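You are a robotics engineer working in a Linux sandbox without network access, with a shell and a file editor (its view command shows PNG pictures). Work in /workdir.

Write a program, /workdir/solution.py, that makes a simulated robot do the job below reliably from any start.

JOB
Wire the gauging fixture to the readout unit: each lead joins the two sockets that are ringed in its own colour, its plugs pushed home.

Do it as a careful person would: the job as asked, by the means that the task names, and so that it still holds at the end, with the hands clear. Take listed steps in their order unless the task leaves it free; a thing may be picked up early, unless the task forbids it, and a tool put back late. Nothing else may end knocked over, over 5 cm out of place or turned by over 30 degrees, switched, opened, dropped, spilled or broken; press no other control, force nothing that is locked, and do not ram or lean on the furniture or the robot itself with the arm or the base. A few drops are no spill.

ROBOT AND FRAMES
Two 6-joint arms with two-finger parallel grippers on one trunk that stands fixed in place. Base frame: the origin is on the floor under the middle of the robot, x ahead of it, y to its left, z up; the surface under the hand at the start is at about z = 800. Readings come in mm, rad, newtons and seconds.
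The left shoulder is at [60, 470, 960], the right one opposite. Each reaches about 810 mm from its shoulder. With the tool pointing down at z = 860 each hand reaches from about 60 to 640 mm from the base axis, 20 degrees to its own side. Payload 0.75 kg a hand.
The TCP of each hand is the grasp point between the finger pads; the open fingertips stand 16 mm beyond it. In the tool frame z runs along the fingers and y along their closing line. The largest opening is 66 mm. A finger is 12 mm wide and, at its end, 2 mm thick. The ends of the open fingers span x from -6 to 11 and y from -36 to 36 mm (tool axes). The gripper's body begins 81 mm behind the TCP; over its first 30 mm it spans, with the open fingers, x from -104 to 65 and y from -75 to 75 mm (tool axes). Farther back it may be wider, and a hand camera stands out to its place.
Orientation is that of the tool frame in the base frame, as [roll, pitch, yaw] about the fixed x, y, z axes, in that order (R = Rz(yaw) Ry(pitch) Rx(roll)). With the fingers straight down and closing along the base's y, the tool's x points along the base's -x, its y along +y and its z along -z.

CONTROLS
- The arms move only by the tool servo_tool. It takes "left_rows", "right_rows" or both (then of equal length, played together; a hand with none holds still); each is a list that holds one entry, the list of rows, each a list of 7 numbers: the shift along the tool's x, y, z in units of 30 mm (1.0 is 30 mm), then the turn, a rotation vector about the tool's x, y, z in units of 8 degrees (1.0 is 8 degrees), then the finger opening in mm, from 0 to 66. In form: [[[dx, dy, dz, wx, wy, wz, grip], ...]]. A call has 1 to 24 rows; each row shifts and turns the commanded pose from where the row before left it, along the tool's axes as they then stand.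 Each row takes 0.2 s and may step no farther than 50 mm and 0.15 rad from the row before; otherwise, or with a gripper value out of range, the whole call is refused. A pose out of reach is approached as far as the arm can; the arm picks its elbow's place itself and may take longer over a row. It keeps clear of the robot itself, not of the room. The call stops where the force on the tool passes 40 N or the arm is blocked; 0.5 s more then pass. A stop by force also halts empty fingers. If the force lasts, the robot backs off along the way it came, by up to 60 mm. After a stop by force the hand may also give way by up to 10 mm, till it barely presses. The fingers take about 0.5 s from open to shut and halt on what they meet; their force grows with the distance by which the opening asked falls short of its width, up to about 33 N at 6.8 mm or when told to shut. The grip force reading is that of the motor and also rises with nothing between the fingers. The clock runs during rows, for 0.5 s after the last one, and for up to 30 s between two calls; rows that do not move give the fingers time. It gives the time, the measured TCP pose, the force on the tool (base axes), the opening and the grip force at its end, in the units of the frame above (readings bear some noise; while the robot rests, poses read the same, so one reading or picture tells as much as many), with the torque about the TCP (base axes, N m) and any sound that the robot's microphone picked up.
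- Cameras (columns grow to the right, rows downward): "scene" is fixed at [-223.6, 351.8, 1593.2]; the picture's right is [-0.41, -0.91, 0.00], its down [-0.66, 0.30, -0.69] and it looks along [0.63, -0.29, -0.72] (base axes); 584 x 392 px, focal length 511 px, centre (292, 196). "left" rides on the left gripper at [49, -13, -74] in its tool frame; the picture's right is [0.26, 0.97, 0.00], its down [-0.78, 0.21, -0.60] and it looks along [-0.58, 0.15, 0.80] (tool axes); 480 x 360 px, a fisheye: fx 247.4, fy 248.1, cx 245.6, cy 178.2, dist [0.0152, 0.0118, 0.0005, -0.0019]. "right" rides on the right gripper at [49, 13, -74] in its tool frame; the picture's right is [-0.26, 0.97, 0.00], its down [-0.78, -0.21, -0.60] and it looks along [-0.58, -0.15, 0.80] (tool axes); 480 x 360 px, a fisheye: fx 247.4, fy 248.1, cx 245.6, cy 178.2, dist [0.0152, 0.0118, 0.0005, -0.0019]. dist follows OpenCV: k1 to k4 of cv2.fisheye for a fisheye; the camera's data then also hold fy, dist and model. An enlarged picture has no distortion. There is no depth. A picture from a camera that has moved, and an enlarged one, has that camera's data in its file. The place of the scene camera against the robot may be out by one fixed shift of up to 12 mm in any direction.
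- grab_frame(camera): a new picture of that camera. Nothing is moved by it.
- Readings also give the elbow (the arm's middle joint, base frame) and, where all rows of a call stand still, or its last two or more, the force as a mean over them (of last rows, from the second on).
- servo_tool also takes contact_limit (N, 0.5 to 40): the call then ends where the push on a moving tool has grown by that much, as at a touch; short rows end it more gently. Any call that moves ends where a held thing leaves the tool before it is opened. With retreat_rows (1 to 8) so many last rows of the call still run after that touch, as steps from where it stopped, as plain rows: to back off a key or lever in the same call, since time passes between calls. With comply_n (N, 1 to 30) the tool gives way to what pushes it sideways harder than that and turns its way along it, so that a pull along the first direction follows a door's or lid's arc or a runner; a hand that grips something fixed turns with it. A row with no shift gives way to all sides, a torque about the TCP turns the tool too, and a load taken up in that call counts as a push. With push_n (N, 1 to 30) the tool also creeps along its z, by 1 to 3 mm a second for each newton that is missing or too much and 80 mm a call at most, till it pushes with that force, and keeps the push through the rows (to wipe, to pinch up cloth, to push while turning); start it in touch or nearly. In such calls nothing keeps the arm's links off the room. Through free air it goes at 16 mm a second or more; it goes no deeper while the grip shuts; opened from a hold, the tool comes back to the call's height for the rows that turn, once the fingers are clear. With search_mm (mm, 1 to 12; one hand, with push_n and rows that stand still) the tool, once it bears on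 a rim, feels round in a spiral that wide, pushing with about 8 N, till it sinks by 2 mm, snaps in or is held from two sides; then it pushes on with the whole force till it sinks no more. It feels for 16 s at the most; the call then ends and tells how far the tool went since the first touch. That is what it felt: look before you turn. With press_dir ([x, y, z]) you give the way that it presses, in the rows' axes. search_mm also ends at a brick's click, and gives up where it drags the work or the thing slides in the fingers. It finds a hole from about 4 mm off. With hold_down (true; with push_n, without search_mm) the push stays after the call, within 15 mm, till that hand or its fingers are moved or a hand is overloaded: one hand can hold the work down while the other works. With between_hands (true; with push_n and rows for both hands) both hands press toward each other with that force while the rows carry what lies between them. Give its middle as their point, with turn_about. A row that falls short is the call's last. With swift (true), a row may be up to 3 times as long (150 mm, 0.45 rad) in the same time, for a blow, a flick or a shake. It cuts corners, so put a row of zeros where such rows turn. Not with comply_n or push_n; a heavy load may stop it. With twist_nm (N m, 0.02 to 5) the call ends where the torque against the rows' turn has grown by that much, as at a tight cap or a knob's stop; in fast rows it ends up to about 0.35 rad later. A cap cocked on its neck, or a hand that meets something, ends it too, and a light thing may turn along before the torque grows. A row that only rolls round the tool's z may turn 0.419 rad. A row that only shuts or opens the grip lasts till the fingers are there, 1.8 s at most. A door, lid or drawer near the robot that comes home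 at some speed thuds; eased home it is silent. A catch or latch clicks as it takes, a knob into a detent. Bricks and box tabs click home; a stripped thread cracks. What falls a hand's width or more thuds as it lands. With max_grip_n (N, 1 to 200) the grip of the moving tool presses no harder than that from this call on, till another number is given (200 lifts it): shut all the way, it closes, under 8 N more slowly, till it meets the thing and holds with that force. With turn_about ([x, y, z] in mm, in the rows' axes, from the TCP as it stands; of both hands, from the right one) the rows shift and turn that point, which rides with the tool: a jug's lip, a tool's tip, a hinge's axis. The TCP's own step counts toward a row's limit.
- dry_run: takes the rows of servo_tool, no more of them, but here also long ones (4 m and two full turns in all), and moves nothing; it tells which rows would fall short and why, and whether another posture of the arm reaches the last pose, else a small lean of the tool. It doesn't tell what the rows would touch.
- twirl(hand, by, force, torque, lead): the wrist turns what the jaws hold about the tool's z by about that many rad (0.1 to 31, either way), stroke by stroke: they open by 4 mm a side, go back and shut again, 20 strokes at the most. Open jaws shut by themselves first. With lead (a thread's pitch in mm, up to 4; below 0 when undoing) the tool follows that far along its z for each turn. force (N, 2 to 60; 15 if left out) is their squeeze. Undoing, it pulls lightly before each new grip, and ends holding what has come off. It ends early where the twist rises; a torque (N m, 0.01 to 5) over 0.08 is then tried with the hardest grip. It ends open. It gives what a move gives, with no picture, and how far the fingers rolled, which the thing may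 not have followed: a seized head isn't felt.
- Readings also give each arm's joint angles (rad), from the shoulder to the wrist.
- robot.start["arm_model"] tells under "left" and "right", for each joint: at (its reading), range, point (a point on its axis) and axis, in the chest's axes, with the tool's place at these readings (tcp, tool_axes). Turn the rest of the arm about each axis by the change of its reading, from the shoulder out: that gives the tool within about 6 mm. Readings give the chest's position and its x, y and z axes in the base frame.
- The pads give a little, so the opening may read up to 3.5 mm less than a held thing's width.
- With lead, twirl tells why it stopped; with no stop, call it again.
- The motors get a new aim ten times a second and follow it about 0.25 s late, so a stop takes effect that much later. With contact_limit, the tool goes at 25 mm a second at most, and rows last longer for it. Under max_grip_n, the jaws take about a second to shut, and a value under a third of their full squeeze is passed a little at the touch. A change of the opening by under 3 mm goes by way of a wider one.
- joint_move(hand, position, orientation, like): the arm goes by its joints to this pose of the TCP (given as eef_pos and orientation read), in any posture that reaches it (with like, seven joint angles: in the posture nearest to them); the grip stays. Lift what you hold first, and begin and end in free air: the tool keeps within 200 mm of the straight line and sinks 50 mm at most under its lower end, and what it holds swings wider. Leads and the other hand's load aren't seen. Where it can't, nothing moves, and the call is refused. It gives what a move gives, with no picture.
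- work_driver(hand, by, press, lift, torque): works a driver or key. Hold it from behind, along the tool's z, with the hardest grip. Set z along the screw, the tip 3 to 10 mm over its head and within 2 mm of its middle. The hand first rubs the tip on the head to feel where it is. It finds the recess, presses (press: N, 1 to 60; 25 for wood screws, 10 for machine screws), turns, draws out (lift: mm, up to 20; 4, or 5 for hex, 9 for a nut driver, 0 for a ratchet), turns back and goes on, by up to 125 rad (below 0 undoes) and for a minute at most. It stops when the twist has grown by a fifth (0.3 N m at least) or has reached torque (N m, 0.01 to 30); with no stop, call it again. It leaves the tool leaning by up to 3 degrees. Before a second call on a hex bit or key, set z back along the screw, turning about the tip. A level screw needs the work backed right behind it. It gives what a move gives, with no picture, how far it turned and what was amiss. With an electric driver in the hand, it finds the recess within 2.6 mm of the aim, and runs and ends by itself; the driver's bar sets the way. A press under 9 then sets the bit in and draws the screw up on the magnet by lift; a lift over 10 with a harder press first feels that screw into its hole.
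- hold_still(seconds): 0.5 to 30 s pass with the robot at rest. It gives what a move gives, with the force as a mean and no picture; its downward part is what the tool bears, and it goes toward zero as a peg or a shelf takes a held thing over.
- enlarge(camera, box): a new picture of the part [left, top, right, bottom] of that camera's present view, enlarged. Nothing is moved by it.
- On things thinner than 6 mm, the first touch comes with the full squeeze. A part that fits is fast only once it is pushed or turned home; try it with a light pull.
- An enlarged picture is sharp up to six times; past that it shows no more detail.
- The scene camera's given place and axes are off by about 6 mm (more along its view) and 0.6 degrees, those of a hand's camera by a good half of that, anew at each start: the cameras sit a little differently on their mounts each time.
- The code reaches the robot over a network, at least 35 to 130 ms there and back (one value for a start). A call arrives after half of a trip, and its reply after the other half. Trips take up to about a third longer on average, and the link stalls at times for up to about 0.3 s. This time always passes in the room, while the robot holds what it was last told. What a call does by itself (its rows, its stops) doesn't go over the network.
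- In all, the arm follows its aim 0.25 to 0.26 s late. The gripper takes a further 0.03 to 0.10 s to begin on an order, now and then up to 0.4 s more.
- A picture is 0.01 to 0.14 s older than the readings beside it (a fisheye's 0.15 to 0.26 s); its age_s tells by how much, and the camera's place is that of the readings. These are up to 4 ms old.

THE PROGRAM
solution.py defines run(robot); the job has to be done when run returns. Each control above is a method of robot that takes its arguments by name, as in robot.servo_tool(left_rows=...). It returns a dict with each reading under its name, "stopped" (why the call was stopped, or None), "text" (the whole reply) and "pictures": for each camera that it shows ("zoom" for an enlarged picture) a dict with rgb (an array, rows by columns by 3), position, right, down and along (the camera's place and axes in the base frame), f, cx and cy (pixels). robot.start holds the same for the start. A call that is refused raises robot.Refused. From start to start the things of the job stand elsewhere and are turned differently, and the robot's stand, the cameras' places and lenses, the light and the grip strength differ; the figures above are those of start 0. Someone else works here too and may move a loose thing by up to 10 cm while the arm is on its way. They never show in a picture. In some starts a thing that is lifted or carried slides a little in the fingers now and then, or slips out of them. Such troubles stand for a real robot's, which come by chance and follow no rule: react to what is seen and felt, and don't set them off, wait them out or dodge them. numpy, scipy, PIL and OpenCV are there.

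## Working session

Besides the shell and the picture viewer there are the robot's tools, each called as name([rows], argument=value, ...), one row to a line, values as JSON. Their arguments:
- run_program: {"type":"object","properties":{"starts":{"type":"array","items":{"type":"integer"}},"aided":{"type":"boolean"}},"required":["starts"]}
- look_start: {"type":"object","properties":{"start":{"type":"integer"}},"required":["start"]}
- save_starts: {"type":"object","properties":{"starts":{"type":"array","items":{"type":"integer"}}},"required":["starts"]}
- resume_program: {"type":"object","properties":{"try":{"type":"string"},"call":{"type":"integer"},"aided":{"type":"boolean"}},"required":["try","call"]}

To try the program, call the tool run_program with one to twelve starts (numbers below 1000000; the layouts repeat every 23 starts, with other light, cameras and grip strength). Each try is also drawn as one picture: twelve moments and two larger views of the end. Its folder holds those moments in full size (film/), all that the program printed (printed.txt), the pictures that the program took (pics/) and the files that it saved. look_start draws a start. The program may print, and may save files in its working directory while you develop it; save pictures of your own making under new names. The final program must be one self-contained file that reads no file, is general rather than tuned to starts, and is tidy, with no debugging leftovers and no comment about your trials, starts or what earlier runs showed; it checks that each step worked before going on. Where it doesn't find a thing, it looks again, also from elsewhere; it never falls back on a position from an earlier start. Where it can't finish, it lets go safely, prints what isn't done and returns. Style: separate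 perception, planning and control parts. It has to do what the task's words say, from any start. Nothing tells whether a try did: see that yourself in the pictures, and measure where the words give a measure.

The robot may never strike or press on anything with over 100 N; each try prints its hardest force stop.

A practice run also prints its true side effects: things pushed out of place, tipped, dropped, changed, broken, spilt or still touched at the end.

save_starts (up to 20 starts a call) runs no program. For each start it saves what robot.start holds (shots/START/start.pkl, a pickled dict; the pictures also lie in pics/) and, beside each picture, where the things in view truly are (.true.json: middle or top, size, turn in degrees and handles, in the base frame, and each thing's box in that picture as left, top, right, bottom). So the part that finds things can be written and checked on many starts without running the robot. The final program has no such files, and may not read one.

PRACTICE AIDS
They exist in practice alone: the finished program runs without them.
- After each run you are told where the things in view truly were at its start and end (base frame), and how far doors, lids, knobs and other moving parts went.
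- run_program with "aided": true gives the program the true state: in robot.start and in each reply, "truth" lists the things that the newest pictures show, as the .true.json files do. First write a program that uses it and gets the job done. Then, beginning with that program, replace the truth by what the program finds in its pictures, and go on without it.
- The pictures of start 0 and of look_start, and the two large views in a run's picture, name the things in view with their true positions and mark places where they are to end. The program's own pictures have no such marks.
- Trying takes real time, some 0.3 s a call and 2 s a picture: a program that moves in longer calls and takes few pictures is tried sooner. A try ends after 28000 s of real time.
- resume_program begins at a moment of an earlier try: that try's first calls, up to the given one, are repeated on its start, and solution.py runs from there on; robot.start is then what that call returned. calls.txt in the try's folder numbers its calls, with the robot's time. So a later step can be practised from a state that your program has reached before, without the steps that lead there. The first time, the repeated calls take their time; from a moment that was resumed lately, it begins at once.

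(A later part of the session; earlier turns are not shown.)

```bash
cd /workdir; cat src/50_control.py
```

```text
# ======================================================================================
# Control
# ======================================================================================

class Setback(Exception):
    """A step did not work."""


class Arm:
    """Moves one soft arm accurately and takes pictures with its camera.

    A joint comes to rest short of its command: it sags under weight and sticks by friction.
    Each command therefore leads by the expected lag, and by the spring of any force to exert.
    """

    ROW_SHIFT, ROW_TURN, ROW_COUNT = 30.0, np.radians(8), 24
    STIFFNESS = np.array([105, 215, 200, 48, 80, 10]) * 1e3
    FRICTION = np.array([3.5, 4.5, 7.5, 2.5, 1.5, 4.0]) * 1e-3
    FRICTION_PER_SAG = np.array([0, 0.46, 0, 0, 0, 0])
    ELBOW_WEIGHT, WRIST_WEIGHT, HAND_WEIGHT = 6.0, 2.8, 3.3
    FINE_JOINTS = ([3, 4], [2, 3, 4], [0, 3, 4], [0, 2, 3, 4], [0, 1, 2, 3, 4, 5])

    def __init__(self, rig, hand):
        self.rig, self.hand, self.chain = rig, hand, rig.calibration.chains[hand]
        self.opening, self.taken_from = min(self.width, MAX_OPENING), None
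        self.bias, self.spring = np.zeros(6), np.zeros(6)
        self.command, self.command_known = self.joints + self.lag(self.joints, 0), False

    @property
    def width(self):
        return self.rig.reply[self.hand + "_width"]

    @property
    def joints(self):
        rough = np.array(self.rig.reply[self.hand + "_joint angles"])[Chain.JOINTS]
        return self.chain.solve(read_pose(self.rig.reply, self.hand), rough)[0]

    @property
    def pose(self):
        return self.rig.calibration.tool_pose(self.hand, self.joints)

    def lag(self, joints, ways):
        """How far the command must lead joints that arrive going these ways (-1, 0 or 1)."""
        pose, axes, points = self.chain.links(joints)
        weights = ((self.ELBOW_WEIGHT, points[2], 2), (self.WRIST_WEIGHT, points[4], 3),
                   (self.HAND_WEIGHT, pose[:3, 3], 5))
        sag = sum(weight * np.cross(axes, place - points)[:, 2] * (np.arange(6) < bearers)
                  for weight, place, bearers in weights) / self.STIFFNESS
        return sag + self.bias + ways * (self.FRICTION + self.FRICTION_PER_SAG * np.abs(sag))

    def play(self, commands, step=45.0, rest=2, **options):
        """Commands a series of joint angles; tells why it was stopped, if it was."""
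        path = [self.command]
        for command in commands:
            path += list(subdivide(self.chain, path[-1], command, step, 0.14))
        path += [path[-1]] * rest
        poses = [self.chain.pose(q) for q in path]
        steps = [inverse(a) @ b for a, b in zip(poses, poses[1:])]
        rows = [[*(s[:3, 3] / self.ROW_SHIFT), *(rotvec(s[:3, :3]) / self.ROW_TURN), self.opening]
                for s in steps]
        for first in range(0, len(rows), self.ROW_COUNT):
            part = np.array(rows[first:first + self.ROW_COUNT])
            stopped = self.rig.call("servo_tool", **{self.hand + "_rows": [part.tolist()]}, **options)
            if stopped:
                self.command, self.command_known = self.joints + self.lag(self.joints, 0), False
                self.spring = np.zeros(6)
                return stopped
            self.command = path[first + len(part)]
        return None

    def follow(self, path, step=45.0, force=None, **options):
        """Follows a path of joint angles, freely or exerting a force on what the tool touches."""
        before = last = self.joints
        lead, ways, commands = self.command - self.spring - before, np.zeros(6), []
        self.spring = np.zeros(6)
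        if force is not None:
            self.spring = self.chain.jacobian(path[-1])[1][:3].T @ force / self.STIFFNESS
        for joints in path:
            moves = np.abs(joints - last) > 1e-3
            ways, last = np.where(moves, np.sign(joints - last), ways), np.where(moves, joints, last)
            commands.append(joints + np.where(ways, self.lag(joints, ways), lead) + self.spring)
        stopped = self.play(commands, step, **options)
        if not stopped and force is None:
            trust = np.clip(np.abs(path[-1] - before) / 0.01, 0, 1) * 0.5
            self.bias = np.clip(self.bias + trust * np.clip(path[-1] - self.joints, -0.012, 0.012), -0.04, 0.04)
        return stopped

    def through(self, poses, step=25.0, **options):
        return self.follow(self.rig.calibration.path_through(self.hand, self.joints, poses), step, **options)

    def glide(self, goal, step=25.0, **options):
        """Goes along a straight line."""
        return self.through(between(self.pose, goal, 20.0, 0.1), step, **options)

    def anchor(self):
        """Makes the robot's command the same as the one reckoned with here, in free air."""
        if not self.command_known:
            pose = self.chain.pose(self.command)
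            self.command_known = not self.rig.call(
                "joint_move", hand=self.hand, position=pose[:3, 3].tolist(),
                orientation=Rotation.from_matrix(pose[:3, :3]).as_euler("xyz").tolist(),
                like=np.insert(self.command, 2, 0).tolist())

    def travel(self, goal, opening=None, step=45.0, margin=25.0):
        """Goes round the obstacles to the given joint angles."""
        if goal is None:
            raise Setback("a place is out of reach")
        self.opening = self.opening if opening is None else opening
        room = max(self.opening, round(self.width))
        stopped = self.follow(self.rig.planner.route(self.hand, self.joints, goal, room, margin), step)
        if stopped:
            raise Setback(f"a move was stopped: {stopped}")
        self.command_known &= norm(self.chain.pose(goal)[:3, 3] - self.chain.pose(self.joints)[:3, 3]) < 8
        self.anchor()

    def settle(self, goal, point, weights, tolerance=1.0, tries=4, force=None):
        """Brings a point of the tool to its goal, with the joints that stick least.

        `weights` is a matrix that scales the point's error by how much each direction matters.
        """
        for attempt in range(tries + 1):
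            pose, jacobian = self.pose, self.chain.jacobian(self.joints)[1]
            error = np.r_[weights @ (apply(goal, point) - apply(pose, point)),
                          20 * rotvec(goal[:3, :3] @ pose[:3, :3].T)]
            if norm(error) <= tolerance or attempt == tries:
                return norm(error)
            lever = np.cross(jacobian[3:].T, pose[:3, :3] @ point).T
            slopes = np.vstack([weights @ (jacobian[:3] + lever), 20 * jacobian[3:]])
            for free in self.FINE_JOINTS:
                change = np.zeros(6)
                change[free] = np.linalg.lstsq(slopes[:, free], error, rcond=None)[0]
                if norm(slopes @ change - error) < 0.7 * tolerance:
                    break
            if self.follow([self.joints + change], force=force, rest=1):
                return np.inf

    def grip(self, opening):
        self.opening = float(opening)
        return self.play([], rest=3)

    def look(self, at=None, radius=None):
        """The camera's whole view, or an enlarged one of the surroundings of a point."""
        calibration = self.rig.calibration
        if at is None:
            reply = self.rig.robot.grab_frame(camera=self.hand)
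        else:
            lens = Picture(self.rig.robot.start["pictures"][self.hand],
                           calibration.camera_pose(self.hand, self.joints))
            reply = self.rig.robot.enlarge(camera=self.hand, box=lens.box_around(at, radius))
        shot = next(iter(reply["pictures"].values()))
        tool = stated_pose(shot) @ inverse(calibration.stated_mounts[self.hand])
        joints = self.chain.solve(tool, self.joints)[0]
        picture = Picture(shot, calibration.camera_pose(self.hand, joints), self.hand, joints)
        picture.hide_fingers(calibration.tool_pose(self.hand, joints), self.width)
        return picture

    def close_on(self, grasp):
        """Brings the open fingers to a grasp and shuts them on the plug there."""
        self.opening = grasp.opening
        stopped = self.glide(grasp.pose, rest=1)
        if stopped or self.settle(grasp.pose, FINGERTIP, np.diag([0.4, 0.4, 1]), tries=2) > 3:
            raise Setback("the fingers did not get beside the plug")
        self.grip(0)
        self.taken_from = grasp.pose
        if not self.holds_plug:
            raise Setback(f"the fingers closed to {self.width:.1f} mm, which is not a plug")

    def take(self, grasp, plug):
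        """Goes down from over a plug, grips and lifts it; gives the plug in the tool frame."""
        self.opening = grasp.opening
        if self.glide(shifted(grasp.pose, 12 * UP), rest=1):
            raise Setback("something is in the way of the fingers")
        self.close_on(grasp)
        held = plug.moved(inverse(self.pose))
        if self.glide(shifted(self.pose, HOVER * UP - 25 * plug.axis), rest=0) or not self.holds_plug:
            raise Setback("the plug slipped out as it was lifted")
        return held

    def pinch(self, grasp):
        """Sets the fingertips on the table at both sides of a cable and shuts them."""
        self.travel(self.rig.planner.posture(self.hand, shifted(grasp.pose, HOVER * UP)), grasp.opening)
        if self.glide(grasp.pose, rest=1) or self.glide(shifted(grasp.pose, -UP), force=-1.5 * UP, rest=1):
            raise Setback("something is in the way of the fingers")
        self.grip(0)
        if not 0.5 < self.width < 4 * CABLE_RADIUS:
            raise Setback(f"the fingers closed to {self.width:.1f} mm, which is not a cable")

    @property
    def holds_plug(self):
        return self.opening == 0 and 9.5 < self.width < 2 * PLUG_RADIUS + 0.3

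    def let_go(self, back=40.0):
        """Opens the fingers and draws them back along their length."""
        if self.opening < RELEASE and self.width < RELEASE - 3:
            self.grip(RELEASE)
        way = unit(UP * 0.3 - self.pose[:3, 2])
        self.glide(shifted(self.pose, back * way), rest=0)


class Insertion:
    """Brings a held plug's pin into a socket by touch, and pushes the plug home."""

    FEEL_FORCE, PUSH_FORCES, PULL_FORCE = 7.0, (11.0, 15.0, 19.0, 23.0), 2.0

    def __init__(self, arm, held, socket, inward, side):
        self.arm, self.held, self.socket, self.inward, self.side = arm, held, socket, inward, side

    def pose(self, gap):
        return plugging_pose(self.held, self.inward, self.socket, self.side, gap)

    @property
    def gap(self):
        return (self.socket - apply(self.arm.pose, self.held.face)) @ self.inward

    def enter(self):
        """Sets the pin on the socket and feels round in small circles till it sinks in."""
        arm, pin, force = self.arm, self.held.at(PIN_LENGTH), self.FEEL_FORCE * self.inward
        sideways = np.eye(3) - np.outer(self.inward, self.inward)
        if arm.glide(self.pose(PIN_LENGTH + 3.5)) or self.gap > PIN_LENGTH + 10:
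            return False
        arm.settle(self.pose(PIN_LENGTH + 2.5), pin, 0.3 * np.eye(3) + 0.7 * sideways, tries=2)
        touching, aim = self.pose(PIN_LENGTH), np.zeros(3)
        stopped = arm.glide(touching, 4, force=force, rest=1)
        for radius in (0, 2.0, 3.2):
            if stopped or self.gap < PIN_LENGTH - 1.6:
                break
            aim += 0.5 * sideways @ (apply(touching, pin) - apply(arm.pose, pin))
            turns = np.arange(9 if radius else 0) * np.pi / 4
            circle = [aim + radius * rot(turn * self.inward) @ self.side for turn in turns]
            stopped = arm.through([shifted(touching, shift) for shift in circle + [aim]], force=force, rest=1)
        return not stopped and self.gap < PIN_LENGTH - 1.0

    def push(self):
        """Pushes ever harder till the plug snaps home; tells whether it did."""
        arm = self.arm
        for force in self.PUSH_FORCES:
            if arm.rig.heard("snap"):
                break
            goal = shifted(arm.pose, self.inward * max(self.gap, 0))
            if arm.glide(goal, 4, force=force * self.inward, rest=1) or self.gap > PIN_LENGTH - 2:
                break
        return arm.rig.heard("snap")

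    def withstands_pull(self):
        before = self.gap
        self.arm.glide(self.arm.pose, force=-self.PULL_FORCE * self.inward, rest=1)
        return self.gap < before + 2.5 and not self.arm.rig.heard("pop")

    def withdraw(self):
        self.arm.glide(shifted(self.arm.pose, -12 * self.inward), 6, force=np.zeros(3), rest=0)


class Rig:
    """The robot with its latest readings, its calibration, its planner and its arms."""

    def __init__(self, robot):
        self.robot, self.reply, self.sounds = robot, robot.start, ""
        self.calibration = Calibration(robot.start)
        self.planner = Planner(self.calibration)
        self.arms = {hand: Arm(self, hand) for hand in HANDS}

    def call(self, control, **arguments):
        """Uses one of the robot's controls; tells why it was stopped or refused, if it was."""
        try:
            self.reply = getattr(self.robot, control)(**arguments)
        except self.robot.Refused as refusal:
            return f"refused ({refusal})"
        self.sounds += str(self.reply.get("heard", ""))
        return self.reply["stopped"] or ("out of reach" if "out of reach" in self.reply["text"] else None)

    def heard(self, sound):
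        return sound in self.sounds

    def park(self, hand):
        arm = self.arms[hand]
        if np.abs(arm.joints - Planner.PARKED).max() > 0.15:
            arm.travel(Planner.PARKED, margin=60)

    def arm(self, hand):
        """One arm, with the other out of its way."""
        self.park(other_of(HANDS, hand))
        return self.arms[hand]
```

```bash
cd /workdir; cat src/40_planning.py
```

```text
# ======================================================================================
# Planning
# ======================================================================================

OWN_HAND = {"fixture": "left", "readout": "right"}
HOVER, SEATED, STEEP = 45.0, 3.0, np.radians(88)
MAX_OPENING, RELEASE = 66.0, 22.0
INSPECTION_VIEWS = {"readout": ((0, 72), (25, 55), (-25, 55)), "fixture": ((0, 35), (-30, 35), (30, 35))}


def between(start, goal, step, turn_step):
    """Evenly spaced poses on the straight way to a goal, which is the last of them."""
    shift, turn = goal[:3, 3] - start[:3, 3], rotvec(goal[:3, :3] @ start[:3, :3].T)
    count = max(1, int(np.ceil(max(norm(shift) / step, norm(turn) / turn_step))))
    return [frame(rot(turn * share) @ start[:3, :3], start[:3, 3] + shift * share)
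            for share in np.arange(1, count + 1) / count]


def subdivide(chain, start, goal, step, turn_step):
    """Joint angles on the way to a goal, such that the tool's steps stay within the limits."""
    count = 1
    while True:
        path = np.linspace(start, goal, count + 1)
        poses = [chain.pose(q) for q in path]
        steps = [inverse(a) @ b for a, b in zip(poses, poses[1:])]
        excess = max(max(norm(s[:3, 3]) / step, norm(rotvec(s[:3, :3])) / turn_step) for s in steps)
        if excess <= 1:
            return path[1:]
        count = int(np.ceil(count * excess))


def distance_to(points, boxes):
    """The least distance of points from boxes, below zero inside of one."""
    least = np.inf
    for local, low, high in boxes:
        outside = np.abs(apply(local, points) - (low + high) / 2) - (high - low) / 2
        least = min(least, (norm(np.maximum(outside, 0)) + np.minimum(outside.max(1), 0)).min())
    return least


def hand_axes(axis, up, lean):
    """The tool's axes for holding a plug from the side `up`, leaning back over its cable."""
    up = unit(up - (up @ axis) * axis)
    x, z = axis * np.cos(lean) + up * np.sin(lean), axis * np.sin(lean) - up * np.cos(lean)
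    return np.array([x, np.cross(z, x), z]).T


def grasp_pose(plug, lean, roll, opening, table_z):
    """The tool's pose with the fingertips beside the plug's barrel, just over the table."""
    axis = unit(plug.axis * [1, 1, 0])
    axes = hand_axes(axis, rot(axis * roll) @ UP, lean)
    tips = np.concatenate([finger_corners(opening, side)[0] for side in (-1, 1)]) @ axes.T
    up = rot(axis * roll) @ UP
    position = plug.at(GRIP_AT) - tips.mean(0) - 3.0 * up
    return frame(axes, position + up * max(table_z + 1.0 - (position + tips)[:, 2].min(), 0) / up[2])


def plugging_pose(held, inward, socket, up, gap):
    """The tool's pose that has the held plug's face `gap` before the socket, the hand toward `up`."""
    axes = hand_axes(inward, up, 0) @ hand_axes(held.axis, -UP, 0).T
    return frame(axes, socket - gap * inward - axes @ held.face)


def stand_off(held):
    """The gap before a socket at which the camera sees its ring well."""
    return max(30.0, 46 + (CAMERA_PLACE - held.face) @ held.axis)


def viewing_pose(target, heading, elevation, distance, roll):
    """The tool's pose that has the camera look at a target from that side, past the fingertips."""
    back = level(heading) * np.cos(elevation) + UP * np.sin(elevation)
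    top = rot(back * roll) @ np.cross(back, level(heading + np.pi / 2))
    axes = hand_axes(top, back, VIEW_ANGLE)
    return frame(axes, target + distance * back - axes @ CAMERA_PLACE)


@dataclass
class Grasp:
    hand: str
    pose: np.ndarray
    opening: float

    @property
    def hover(self):
        """The pose from which the camera sees the whole plug, beyond the fingertips."""
        return self.pose @ frame(np.eye(3), [-13, 0, -58])

    @property
    def poses(self):
        """The poses before, at and after the grasp."""
        return [self.hover, self.pose, shifted(self.pose, HOVER * UP)]


class Planner:
    """Chooses postures and routes that are in easy reach and keep the hand clear of things."""

    LOW = np.array([-0.6, -1.2, 0.5, -2.8, 0.3, -2.85])
    HIGH = np.array([1.9, 1.1, 2.8, 2.8, 1.95, 2.85])
    PARKED = np.array([-0.1, -0.3, 1.8, 0.0, 1.6, 0.0])

    def __init__(self, calibration):
        self.calibration = calibration
        self.plugged = set()

    def boxes(self):
        """The obstacles: for each the transform into its frame and its two corners."""
        for kind in self.calibration.first_seen:
            device = self.calibration.device(kind)
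            local = inverse(frame(rot(UP * device.yaw), device.middle))
            for low, high in DEVICE_BOXES[kind]:
                yield local, np.array(low), np.array(high)
            for colour in device.colours:
                if (kind, colour) in self.plugged:
                    ends = apply(local, [device.socket(colour), device.socket(colour) - 55 * device.inward])
                    yield local, ends.min(0) - PLUG_RADIUS, ends.max(0) + PLUG_RADIUS

    def arches(self):
        """Boxes like the obstacles', round the space that the cables of seated plugs arch through."""
        for kind, colour in self.plugged:
            readout = self.calibration.device("readout")
            foot = readout.socket(colour) - 90 * readout.inward + 25 * UP
            if kind == "readout":
                yield np.eye(4), foot - [30, 45, 200], foot + [50, 45, 0]
            else:
                line = np.linspace(self.calibration.device(kind).socket(colour) + 70 * UP, foot, 5)
                for ends in zip(line, line[1:]):
                    yield np.eye(4), np.min(ends, 0) - [30, 0, 200], np.max(ends, 0) + [20, 0, 0]

    def clearance(self, poses, opening, cables=False):
        """The least distance between the hand and the obstacles, with or without the cables."""
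        points = np.concatenate([apply(pose, hand_points(opening)) for pose in poses])
        return distance_to(points, [*self.boxes(), *(self.arches() if cables else ())])

    def room(self, poses, opening):
        """The least distance between the hand and anything that it should not brush in passing."""
        return min(self.clearance(poses, opening, cables=True), self.height(poses, opening))

    def height(self, poses, opening):
        """The least height of the hand over the table."""
        return min(apply(pose, hand_points(opening))[:, 2].min() for pose in poses) - self.calibration.table_z

    def posture(self, hand, pose):
        """The joint angles for a pose, or None where they leave the comfortable range."""
        joints = self.calibration.posture(hand, pose)
        return joints if joints is not None and np.all((joints > self.LOW) & (joints < self.HIGH)) else None

    def route(self, hand, start, goal, opening, margin):
        """Joint angles that lead up as far as needed, across and down to the goal's angles."""
        calibration = self.calibration
        ends = [calibration.tool_pose(hand, q) for q in (start, goal)]
        low, high = calibration.chains[hand].range + [[0.12], [-0.12]]
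        for height in min(end[2, 3] for end in ends) + np.arange(0, 260, 20):
            tops = [shifted(end, UP * max(height - end[2, 3], 0)) for end in ends]
            rise, fall = (np.clip(calibration.path_through(hand, q, between(end, top, 30, 1)), low, high)
                          for q, end, top in zip((start, goal), ends, tops))
            count = int(max(norm(tops[1] - tops[0])[:3].max() / 30, np.abs(fall[-1] - rise[-1]).max() / 0.12)) + 1
            across = np.linspace(rise[-1], fall[-1], count + 1)
            poses = [calibration.tool_pose(hand, q) for q in across]
            if self.room(poses, opening) >= margin:
                break
        return [*rise[:-1], *across, *fall[-2::-1], goal]

    def calibration_views(self, hand, start, device, count):
        """Postures that show the device's rings with the wrist turned in many ways."""
        elevations = (35, 50) if device.kind == "readout" else (50, 70, 85)
        headings = np.arange(140, 221, 20) if device.kind == "readout" else np.arange(0, 360, 30)
        views = []
        for heading, elevation, roll in np.radians(grid(headings, elevations, np.arange(0, 360, 30))):
            pose = viewing_pose(device.middle, heading + device.yaw, elevation, 210, roll)
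            if abs(pose[:3, 1] @ device.row) > 0.6 and self.height([pose], 66) > 60:
                joints = self.posture(hand, pose)
                if joints is not None and self.clearance([pose], 66) > 45:
                    views.append(joints)
        chosen = [start]
        while views and len(chosen) <= count:
            spread = norm((np.array(views)[:, None] - chosen) * [2, 2, 2, 1, 2, 0.7]).min(1)
            chosen.append(views.pop(spread.argmax()))
        tour = [chosen.pop(0)]
        while chosen:
            tour.append(chosen.pop(np.abs(np.array(chosen) - tour[-1]).max(1).argmin()))
        return tour[1:]

    def view(self, hand, target, headings, elevation, distance):
        """The first posture that looks at a target from one of the headings with room to spare."""
        for lift, heading, roll in itertools.product((0, 25, 50, 75, 100), headings, (0, np.pi)):
            pose = viewing_pose(target, heading, elevation, distance + lift, roll)
            if self.room([pose], MAX_OPENING) > 15:
                joints = self.posture(hand, pose)
                if joints is not None:
                    return joints
        return None

    def grasps(self, hand, plug, usual, best_lean=28):
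        """The ways to pick up a lying plug, the most suitable first."""
        ways = []
        for lean, roll, opening in grid([30, 22, 14, 6, 38, -10], np.arange(-24, 25, 6), sorted({usual, min(usual, 17.0)})):
            pose = grasp_pose(plug, np.radians(lean), np.radians(roll), opening, self.calibration.table_z)
            grasp = Grasp(hand, pose, opening)
            clearance = self.clearance(grasp.poses, opening)
            cost = abs(lean - best_lean) / 10 + (roll / 10) ** 2 + abs(usual - opening) / 4 + max(6 - clearance, 0)
            if clearance > 1:
                ways.append((cost, grasp))
        for _, grasp in sorted(ways, key=lambda way: way[0]):
            if all(self.posture(hand, pose) is not None for pose in grasp.poses):
                yield grasp

    def plugging_side(self, hand, held, kind):
        """The best side of the socket for the hand to be on, or None if none will do."""
        if not self.calibration.has_sighted(hand, kind):
            return None
        device = self.calibration.device(kind)
        if kind == "readout":
            turns = np.radians([0, 15, -15, 30, -30])
            sides = [rot(device.inward * turn) @ UP for turn in turns]
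        else:
            turns = np.radians(np.arange(0, 180, 12))
            sides = level(device.yaw + np.sign(self.calibration.chains[hand].shoulder[1]) * (np.pi / 2 + turns))
            turns = turns - np.radians(24)
        best, least = None, np.inf
        for turn, side in zip(turns, sides):
            poses = [plugging_pose(held, device.inward, device.socket(held.colour), side, gap)
                     for gap in (0, stand_off(held))]
            clearance = min(self.clearance(poses[:1], RELEASE), self.height(poses[:1], RELEASE))
            postures = [self.posture(hand, pose) for pose in poses] if clearance > 3 else [None]
            if all(joints is not None for joints in postures):
                wrist = postures[0][3:5]
                cost = abs(turn) + 4 * max(0.6 - wrist[1], 0) + max(abs(wrist[0]) - 1.6, 0) + max(8 - clearance, 0) / 8
                if cost < least:
                    best, least = side, cost
        return best

    def grasp_for(self, plug, kind, others, usual):
        """The best grasp on a lying plug, if any, and whether it can go straight into the device."""
        fallback, opening = None, self.opening_for(plug, others, usual)
        for hand in sorted(HANDS, key=lambda hand: hand != OWN_HAND[kind]):
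            for grasp in itertools.islice(self.grasps(hand, plug, opening), 12):
                if self.plugging_side(hand, plug.moved(inverse(grasp.pose)), kind) is not None:
                    return grasp, True
                fallback = fallback or grasp
        return fallback, False

    def socketed_grasp(self, plug, kind):
        """A grasp on a plug that stands in a socket, and the plug in the tool frame."""
        model = Plug(plug.colour, np.array([0, 0, TABLE_Z + PLUG_RADIUS]), level(0))
        for lean, hand in itertools.product((30, 14), sorted(HANDS, key=lambda hand: hand != OWN_HAND[kind])):
            held = model.moved(inverse(grasp_pose(model, np.radians(lean), 0, RELEASE, TABLE_Z)))
            side = self.plugging_side(hand, held, kind)
            if side is not None:
                return Grasp(hand, plugging_pose(held, plug.axis, plug.face, side, 0), RELEASE), held
        return None, None

    def haul(self, place, way, kind, other_end, length):
        """A grasp on a cable, and the postures that hoist its loose end and lay it along the bench.

        `way` leads on to the loose end. At least `length` of cable lies between the grasp and the
        lead's other end; the hand stays that near to it, so that it never pulls on that end.
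        """
        lane, along = self.home_of_plugs("readout")
        distance = (self.home_of_plugs(kind)[0] - other_end) @ along
        along, aside = along * np.sign(distance), (other_end - lane) @ np.cross(UP, along)
        rise = min(LEAD_LENGTH - length + 60, 0.8 * length, 240.0)
        reach = np.sqrt(max(length ** 2 - rise ** 2 - aside ** 2, 0))
        top = lane + along * ((other_end - lane) @ along + min(reach, abs(distance)))
        stops = [top + rise * UP, top - 0.25 * rise * along + 15 * UP]
        turn = rot(UP * np.clip(np.arctan2(np.cross(way, along)[2], way @ along), -1.5, 1.5))
        for hand, axis in itertools.product(HANDS, (way, -way)):
            grasp = next(self.grasps(hand, Plug("", place - GRIP_AT * axis, axis), 21.0, best_lean=6), None)
            poses = [frame(turn, stop) @ shifted(grasp.pose, -place) for stop in stops] if grasp else []
            postures = [self.posture(hand, pose) for pose in poses]
            if poses and all(joints is not None for joints in postures) and self.clearance(poses, RELEASE) > 5:
                return grasp, postures
        return None

    def view_down(self, place, headings=()):
        """A hand and its posture that look down on a place, the nearer hand first."""
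        for hand in sorted(HANDS, key=lambda hand: norm(self.calibration.chains[hand].shoulder - place)):
            joints = self.view(hand, place, [*headings, *np.radians([90, -90, 180])], STEEP, 170)
            if joints is not None:
                return hand, joints
        return None, None

    def home_of_plugs(self, kind):
        """Where, and pointing which way, a plug lies handy for the device."""
        device = self.calibration.device(kind)
        outward = device.row * (1 if kind == "fixture" else -1)
        place = device.middle + 100 * outward - (120 if kind == "fixture" else 85) * level(device.yaw)
        return np.r_[place[:2], self.calibration.table_z + PLUG_RADIUS], outward

    def search_views(self, kind):
        """Hands and postures that look down all along the bench, at the likeliest places first."""
        home, outward = self.home_of_plugs(kind)
        heading = np.arctan2(-outward[1], -outward[0])
        steps = grid([0], np.arange(-540, 200, 90)).tolist() + grid([120], np.arange(-470, 200, 130)).tolist()
        steps.sort(key=lambda step: abs(step[1] + 10) + 2 * step[0])
        for hand in sorted(HANDS, key=lambda hand: hand != OWN_HAND[kind]):
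            for ahead, along in list(steps):
                place = home + [ahead, 0, 0] + along * outward
                joints = self.view(hand, place, [heading, np.pi], STEEP, 170)
                if joints is not None:
                    steps.remove([ahead, along])
                    yield hand, joints

    def is_loose(self, plug, eye):
        """Tells a plug on the bench from one in a socket and from the look of a device."""
        middle = plug.at(GRIP_AT)
        for kind, colour in self.plugged:
            device = self.calibration.device(kind)
            socketed = device.socket(colour) + GRIP_AT * device.inward
            if colour == plug.colour and norm(np.cross(socketed - eye, unit(middle - eye))) < 20:
                return False
        return distance_to(np.linspace(middle, eye, 40), self.boxes()) > 0

    def opening_for(self, plug, others, usual):
        """An opening that lets the fingers pass between a plug and its neighbours."""
        own = plug.at(np.arange(-30, 0, 4))
        gaps = [norm(own[:, None] - other.at(np.arange(-30, 4, 4))).min() for other in others]
        return float(np.clip(round(min([gap for gap in gaps if gap > 8], default=99) - 2), 16, usual))

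    def resting_poses(self, hand, start, held, kind, others):
        """Poses of the tool that lay a held plug down where it is easy to take up for the device."""
        home, outward = self.home_of_plugs(kind)
        places = grid([0, -50, 50, *range(-100, -400, -50)], [0, -25, 25], np.radians([0, 45, -45, 90, -90]))
        for (cables, margin), (along, ahead, turn) in itertools.product(((True, 15), (False, 15)), places):
            plug = Plug(held.colour, home + along * outward + [ahead, 0, 0], rot(turn * UP) @ outward)
            pose = plugging_pose(held, plug.axis, plug.face, UP, 0)
            pose = shifted(pose, UP * max(2 - self.height([pose], RELEASE), 2))
            if any(norm(other.face - plug.face) < 30 for other in others):
                continue
            joints = self.posture(hand, pose) if self.clearance([pose], RELEASE, cables) > margin else None
            if joints is not None and abs(joints[5] - start[5]) < 2.5 and self.grasp_for(plug, kind, others, 21.0)[1]:
                yield pose
```

```bash
cd /workdir; sed -n '/^227 /,/^293 /p' runs/026_start464/my.txt | grep -v -E "settle|snap|find_held|line_up|enter" | cut -c1-230; echo; sed -n '/^143 /,/^239 /p' runs/026_start482/my.txt | grep -v -E "settle|snap|find_held|line_up|enter" | cut -c1-230
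```

```text
227 534.7 connect fixture blue -> None 
229 540.0 note_plugs -> [<y [440.4 303.5 806.5] h81 p-1 s0.75>] 
229 540.0 leads_in_the_way <g [402.3 368.9 807.4] h81 p1 s0.46> -> set() 
231 543.2 note_plugs -> [<r [404.6 404.8 807. ] h68 p-0 s0.79>] 
232 543.2 note_plugs -> [<r [403.7 404.9 807. ] h71 p-0 s0.66>] 
232 543.2 close_in <g [402.3 368.9 807.4] h81 p1 s0.46> fixture 21.00 -> [None None] 
234 546.9 note_plugs -> [<g [401.4 368.8 807.3] h77 p1 s0.80> <y [440.4 304.  807.1] h82 p2 s0.76> <r [403.9 405.  807.5] h70 p1 s0.67>] 
236 549.3 note_plugs -> [<y [440.8 303.5 806.6] h79 p-0 s0.77>] 
236 549.3 leads_in_the_way <g [401.4 368.8 807.3] h77 p1 s0.80> -> set() 
238 552.8 note_plugs -> [<r [403.9 405.  807. ] h70 p-0 s0.80>] 
239 552.8 note_plugs -> [<r [403.8 404.8 807. ] h70 p-1 s0.64>] 
239 552.8 close_in <g [401.4 368.8 807.3] h77 p1 s0.80> fixture 21.00 -> [None None] 
243 565.9 note_plugs -> [<y [441.1 303.4 806.6] h79 p-1 s0.74> <g [401.4 368.7 806.9] h78 p-0 s0.69> <r [403.7 404.6 807.1] h70 p-0 s0.66>] 
246 576.1 note_plugs -> [<y [439.4 303.8 806.7] h83 p-0 s0.75>] 
246 576.1 leads_in_the_way <g [401.4 368.7 806.9] h78 p-0 s0.69> -> set() 
248 579.5 note_plugs -> [] 
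249 579.5 note_plugs -> [] 
249 579.5 close_in <g [401.4 368.7 806.9] h78 p-0 s0.69> fixture 21.00 -> [None None] 
251 583.1 note_plugs -> [<r [404.1 405.7 807.3] h69 p0 s0.93> <g [402.2 369.5 807.1] h75 p-0 s0.84> <y [439.8 305.6 807.3] h83 p2 s0.76>] 
253 586.1 note_plugs -> [<y [441.1 303.4 806.8] h79 p0 s0.67>] 
253 586.1 leads_in_the_way <g [402.2 369.5 807.1] h75 p-0 s0.84> -> set() 
255 589.9 note_plugs -> [<r [404.  404.6 807.1] h70 p-0 s0.79>] 
256 589.9 note_plugs -> [<g [400.5 369.1 807.3] h80 p1 s0.61>] 
256 589.9 close_in <g [402.2 369.5 807.1] h75 p-0 s0.84> fixture 21.00 -> [<g [400.5 369.1 807.3] h80 p1 s0.61> <G l o16 lean30 roll0>] 
261 597.5 take -> <g [18.4 -0.4 21.1] h-0 p29 s0.61> 11.6
272 614.9 connect fixture green -> None 
275 624.6 note_plugs -> [<y [440.8 303.1 806.7] h80 p-1 s0.69>] 
275 624.6 leads_in_the_way <y [441.1 303.4 806.8] h79 p0 s0.67> -> set() 
278 635.2 note_plugs -> [<y [439.9 303.3 806.8] h83 p0 s0.79>] 
278 635.2 close_in <y [441.1 303.4 806.8] h79 p0 s0.67> fixture 21.00 -> [<y [439.9 303.3 806.8] h83 p0 s0.79> <G l o21 lean30 roll0>] 
282 641.0 take -> <y [17.4 -0.6 20.8] h-0 p30 s0.79> 11.6
293 658.8 connect fixture yellow -> None 

143 312.5 connect readout green -> None 
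147 325.8 note_plugs -> [<b [335.8 319.8 806.7] h89 p1 s0.82> <r [279.  340.3 806.6] h85 p1 s0.70> <y [360.6 358.4 806.4] h92 p0 s0.67>] 
149 328.2 note_plugs -> [] 
149 328.2 leads_in_the_way <b [335.8 319.8 806.7] h89 p1 s0.82> -> set() 
151 331.3 note_plugs -> [<b [336.  319.4 805.9] h89 p-0 s0.90> <y [360.6 357.8 806.1] h91 p1 s0.77>] 
151 331.3 close_in <b [335.8 319.8 806.7] h89 p1 s0.82> fixture 21.00 -> [<b [336.  319.4 805.9] h89 p-0 s0.90> <G l o21 lean30 roll0>] 
155 337.2 take -> <b [17.7  0.5 20.9] h-0 p31 s0.90> 11.6
165 355.1 connect fixture blue -> None 
167 360.4 note_plugs -> [<r [278.  340.2 806.8] h89 p1 s0.77> <y [360.7 358.2 806.5] h92 p0 s0.67>] 
170 368.1 note_plugs -> [<y [359.1 356.4 806.3] h95 p0 s0.56> <r [278.2 339.5 806.1] h88 p-0 s0.49>] 
173 375.7 note_plugs -> [<r [278.1 340.8 806.2] h88 p-1 s0.88> <y [360.  359.  805.7] h93 p-0 s0.79>] 
175 381.2 note_plugs -> [] 
178 388.4 note_plugs -> [<r [278.  341.3 805.9] h88 p-2 s0.76> <y [359.9 359.7 806.1] h93 p1 s0.72>] 
180 393.8 note_plugs -> [] 
183 402.4 note_plugs -> [<r [279.3 340.8 806.6] h86 p1 s0.83> <y [360.9 358.5 805.6] h92 p-1 s0.82>] 
185 405.6 note_plugs -> [] 
188 415.4 note_plugs -> [] 
191 427.3 note_plugs -> [] 
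194 436.6 note_plugs -> [<r [278.9 338.6 806.1] h90 p-0 s0.56> <y [361.9 354.9 805.6] h96 p-2 s0.54>] 
196 441.2 note_plugs -> [] 
200 454.7 note_plugs -> [] 
202 457.5 note_plugs -> [] 
204 460.2 note_plugs -> [] 
204 460.2 plan_haul -> [[264.  263.3 801.6] <G l o21 lean6 roll0> [[ 0.8  0.1  2.  -0.1  1.2 -0.7] [ 0.8  0.3  2.  -0.1  1.  -0.7]]] 
207 472.1 plan_haul -> [[264.4 244.3 801.6] <G l o21 lean6 roll0> [[ 0.8  0.1  1.9 -0.1  1.3 -0.7] [ 0.9  0.3  1.9 -0.1  1.  -0.6]]] 
211 478.2 pinch <G l o21 lean6 roll0> -> None 3.2 [271.3 244.2 803. ]
218 499.1 note_plugs -> [<g [325.8 268.  806.3] h81 p1 s0.87> <r [277.7 340.2 806.4] h92 p1 s0.66> <y [360.4 357.2 806.4] h92 p1 s0.57>] 
218 499.1 haul_in fixture green None -> None 
220 501.4 note_plugs -> [<g [325.7 268.2 805.8] h82 p-0 s0.77> <r [279.3 339.8 806.1] h90 p-0 s0.69> <y [360.2 356.6 806.6] h94 p2 s0.52>] 
220 501.4 leads_in_the_way <g [325.8 268.  806.3] h81 p1 s0.87> -> set() 
223 511.7 note_plugs -> [<g [326.4 268.4 805.7] h80 p-0 s0.92>] 
223 511.7 close_in <g [325.8 268.  806.3] h81 p1 s0.87> fixture 21.00 -> [<g [326.4 268.4 805.7] h80 p-0 s0.92> <G l o21 lean30 roll-0>] 
228 518.5 take -> <g [18.1  0.  21.7] h0 p30 s0.92> 11.6
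239 536.0 connect fixture green -> None 
```

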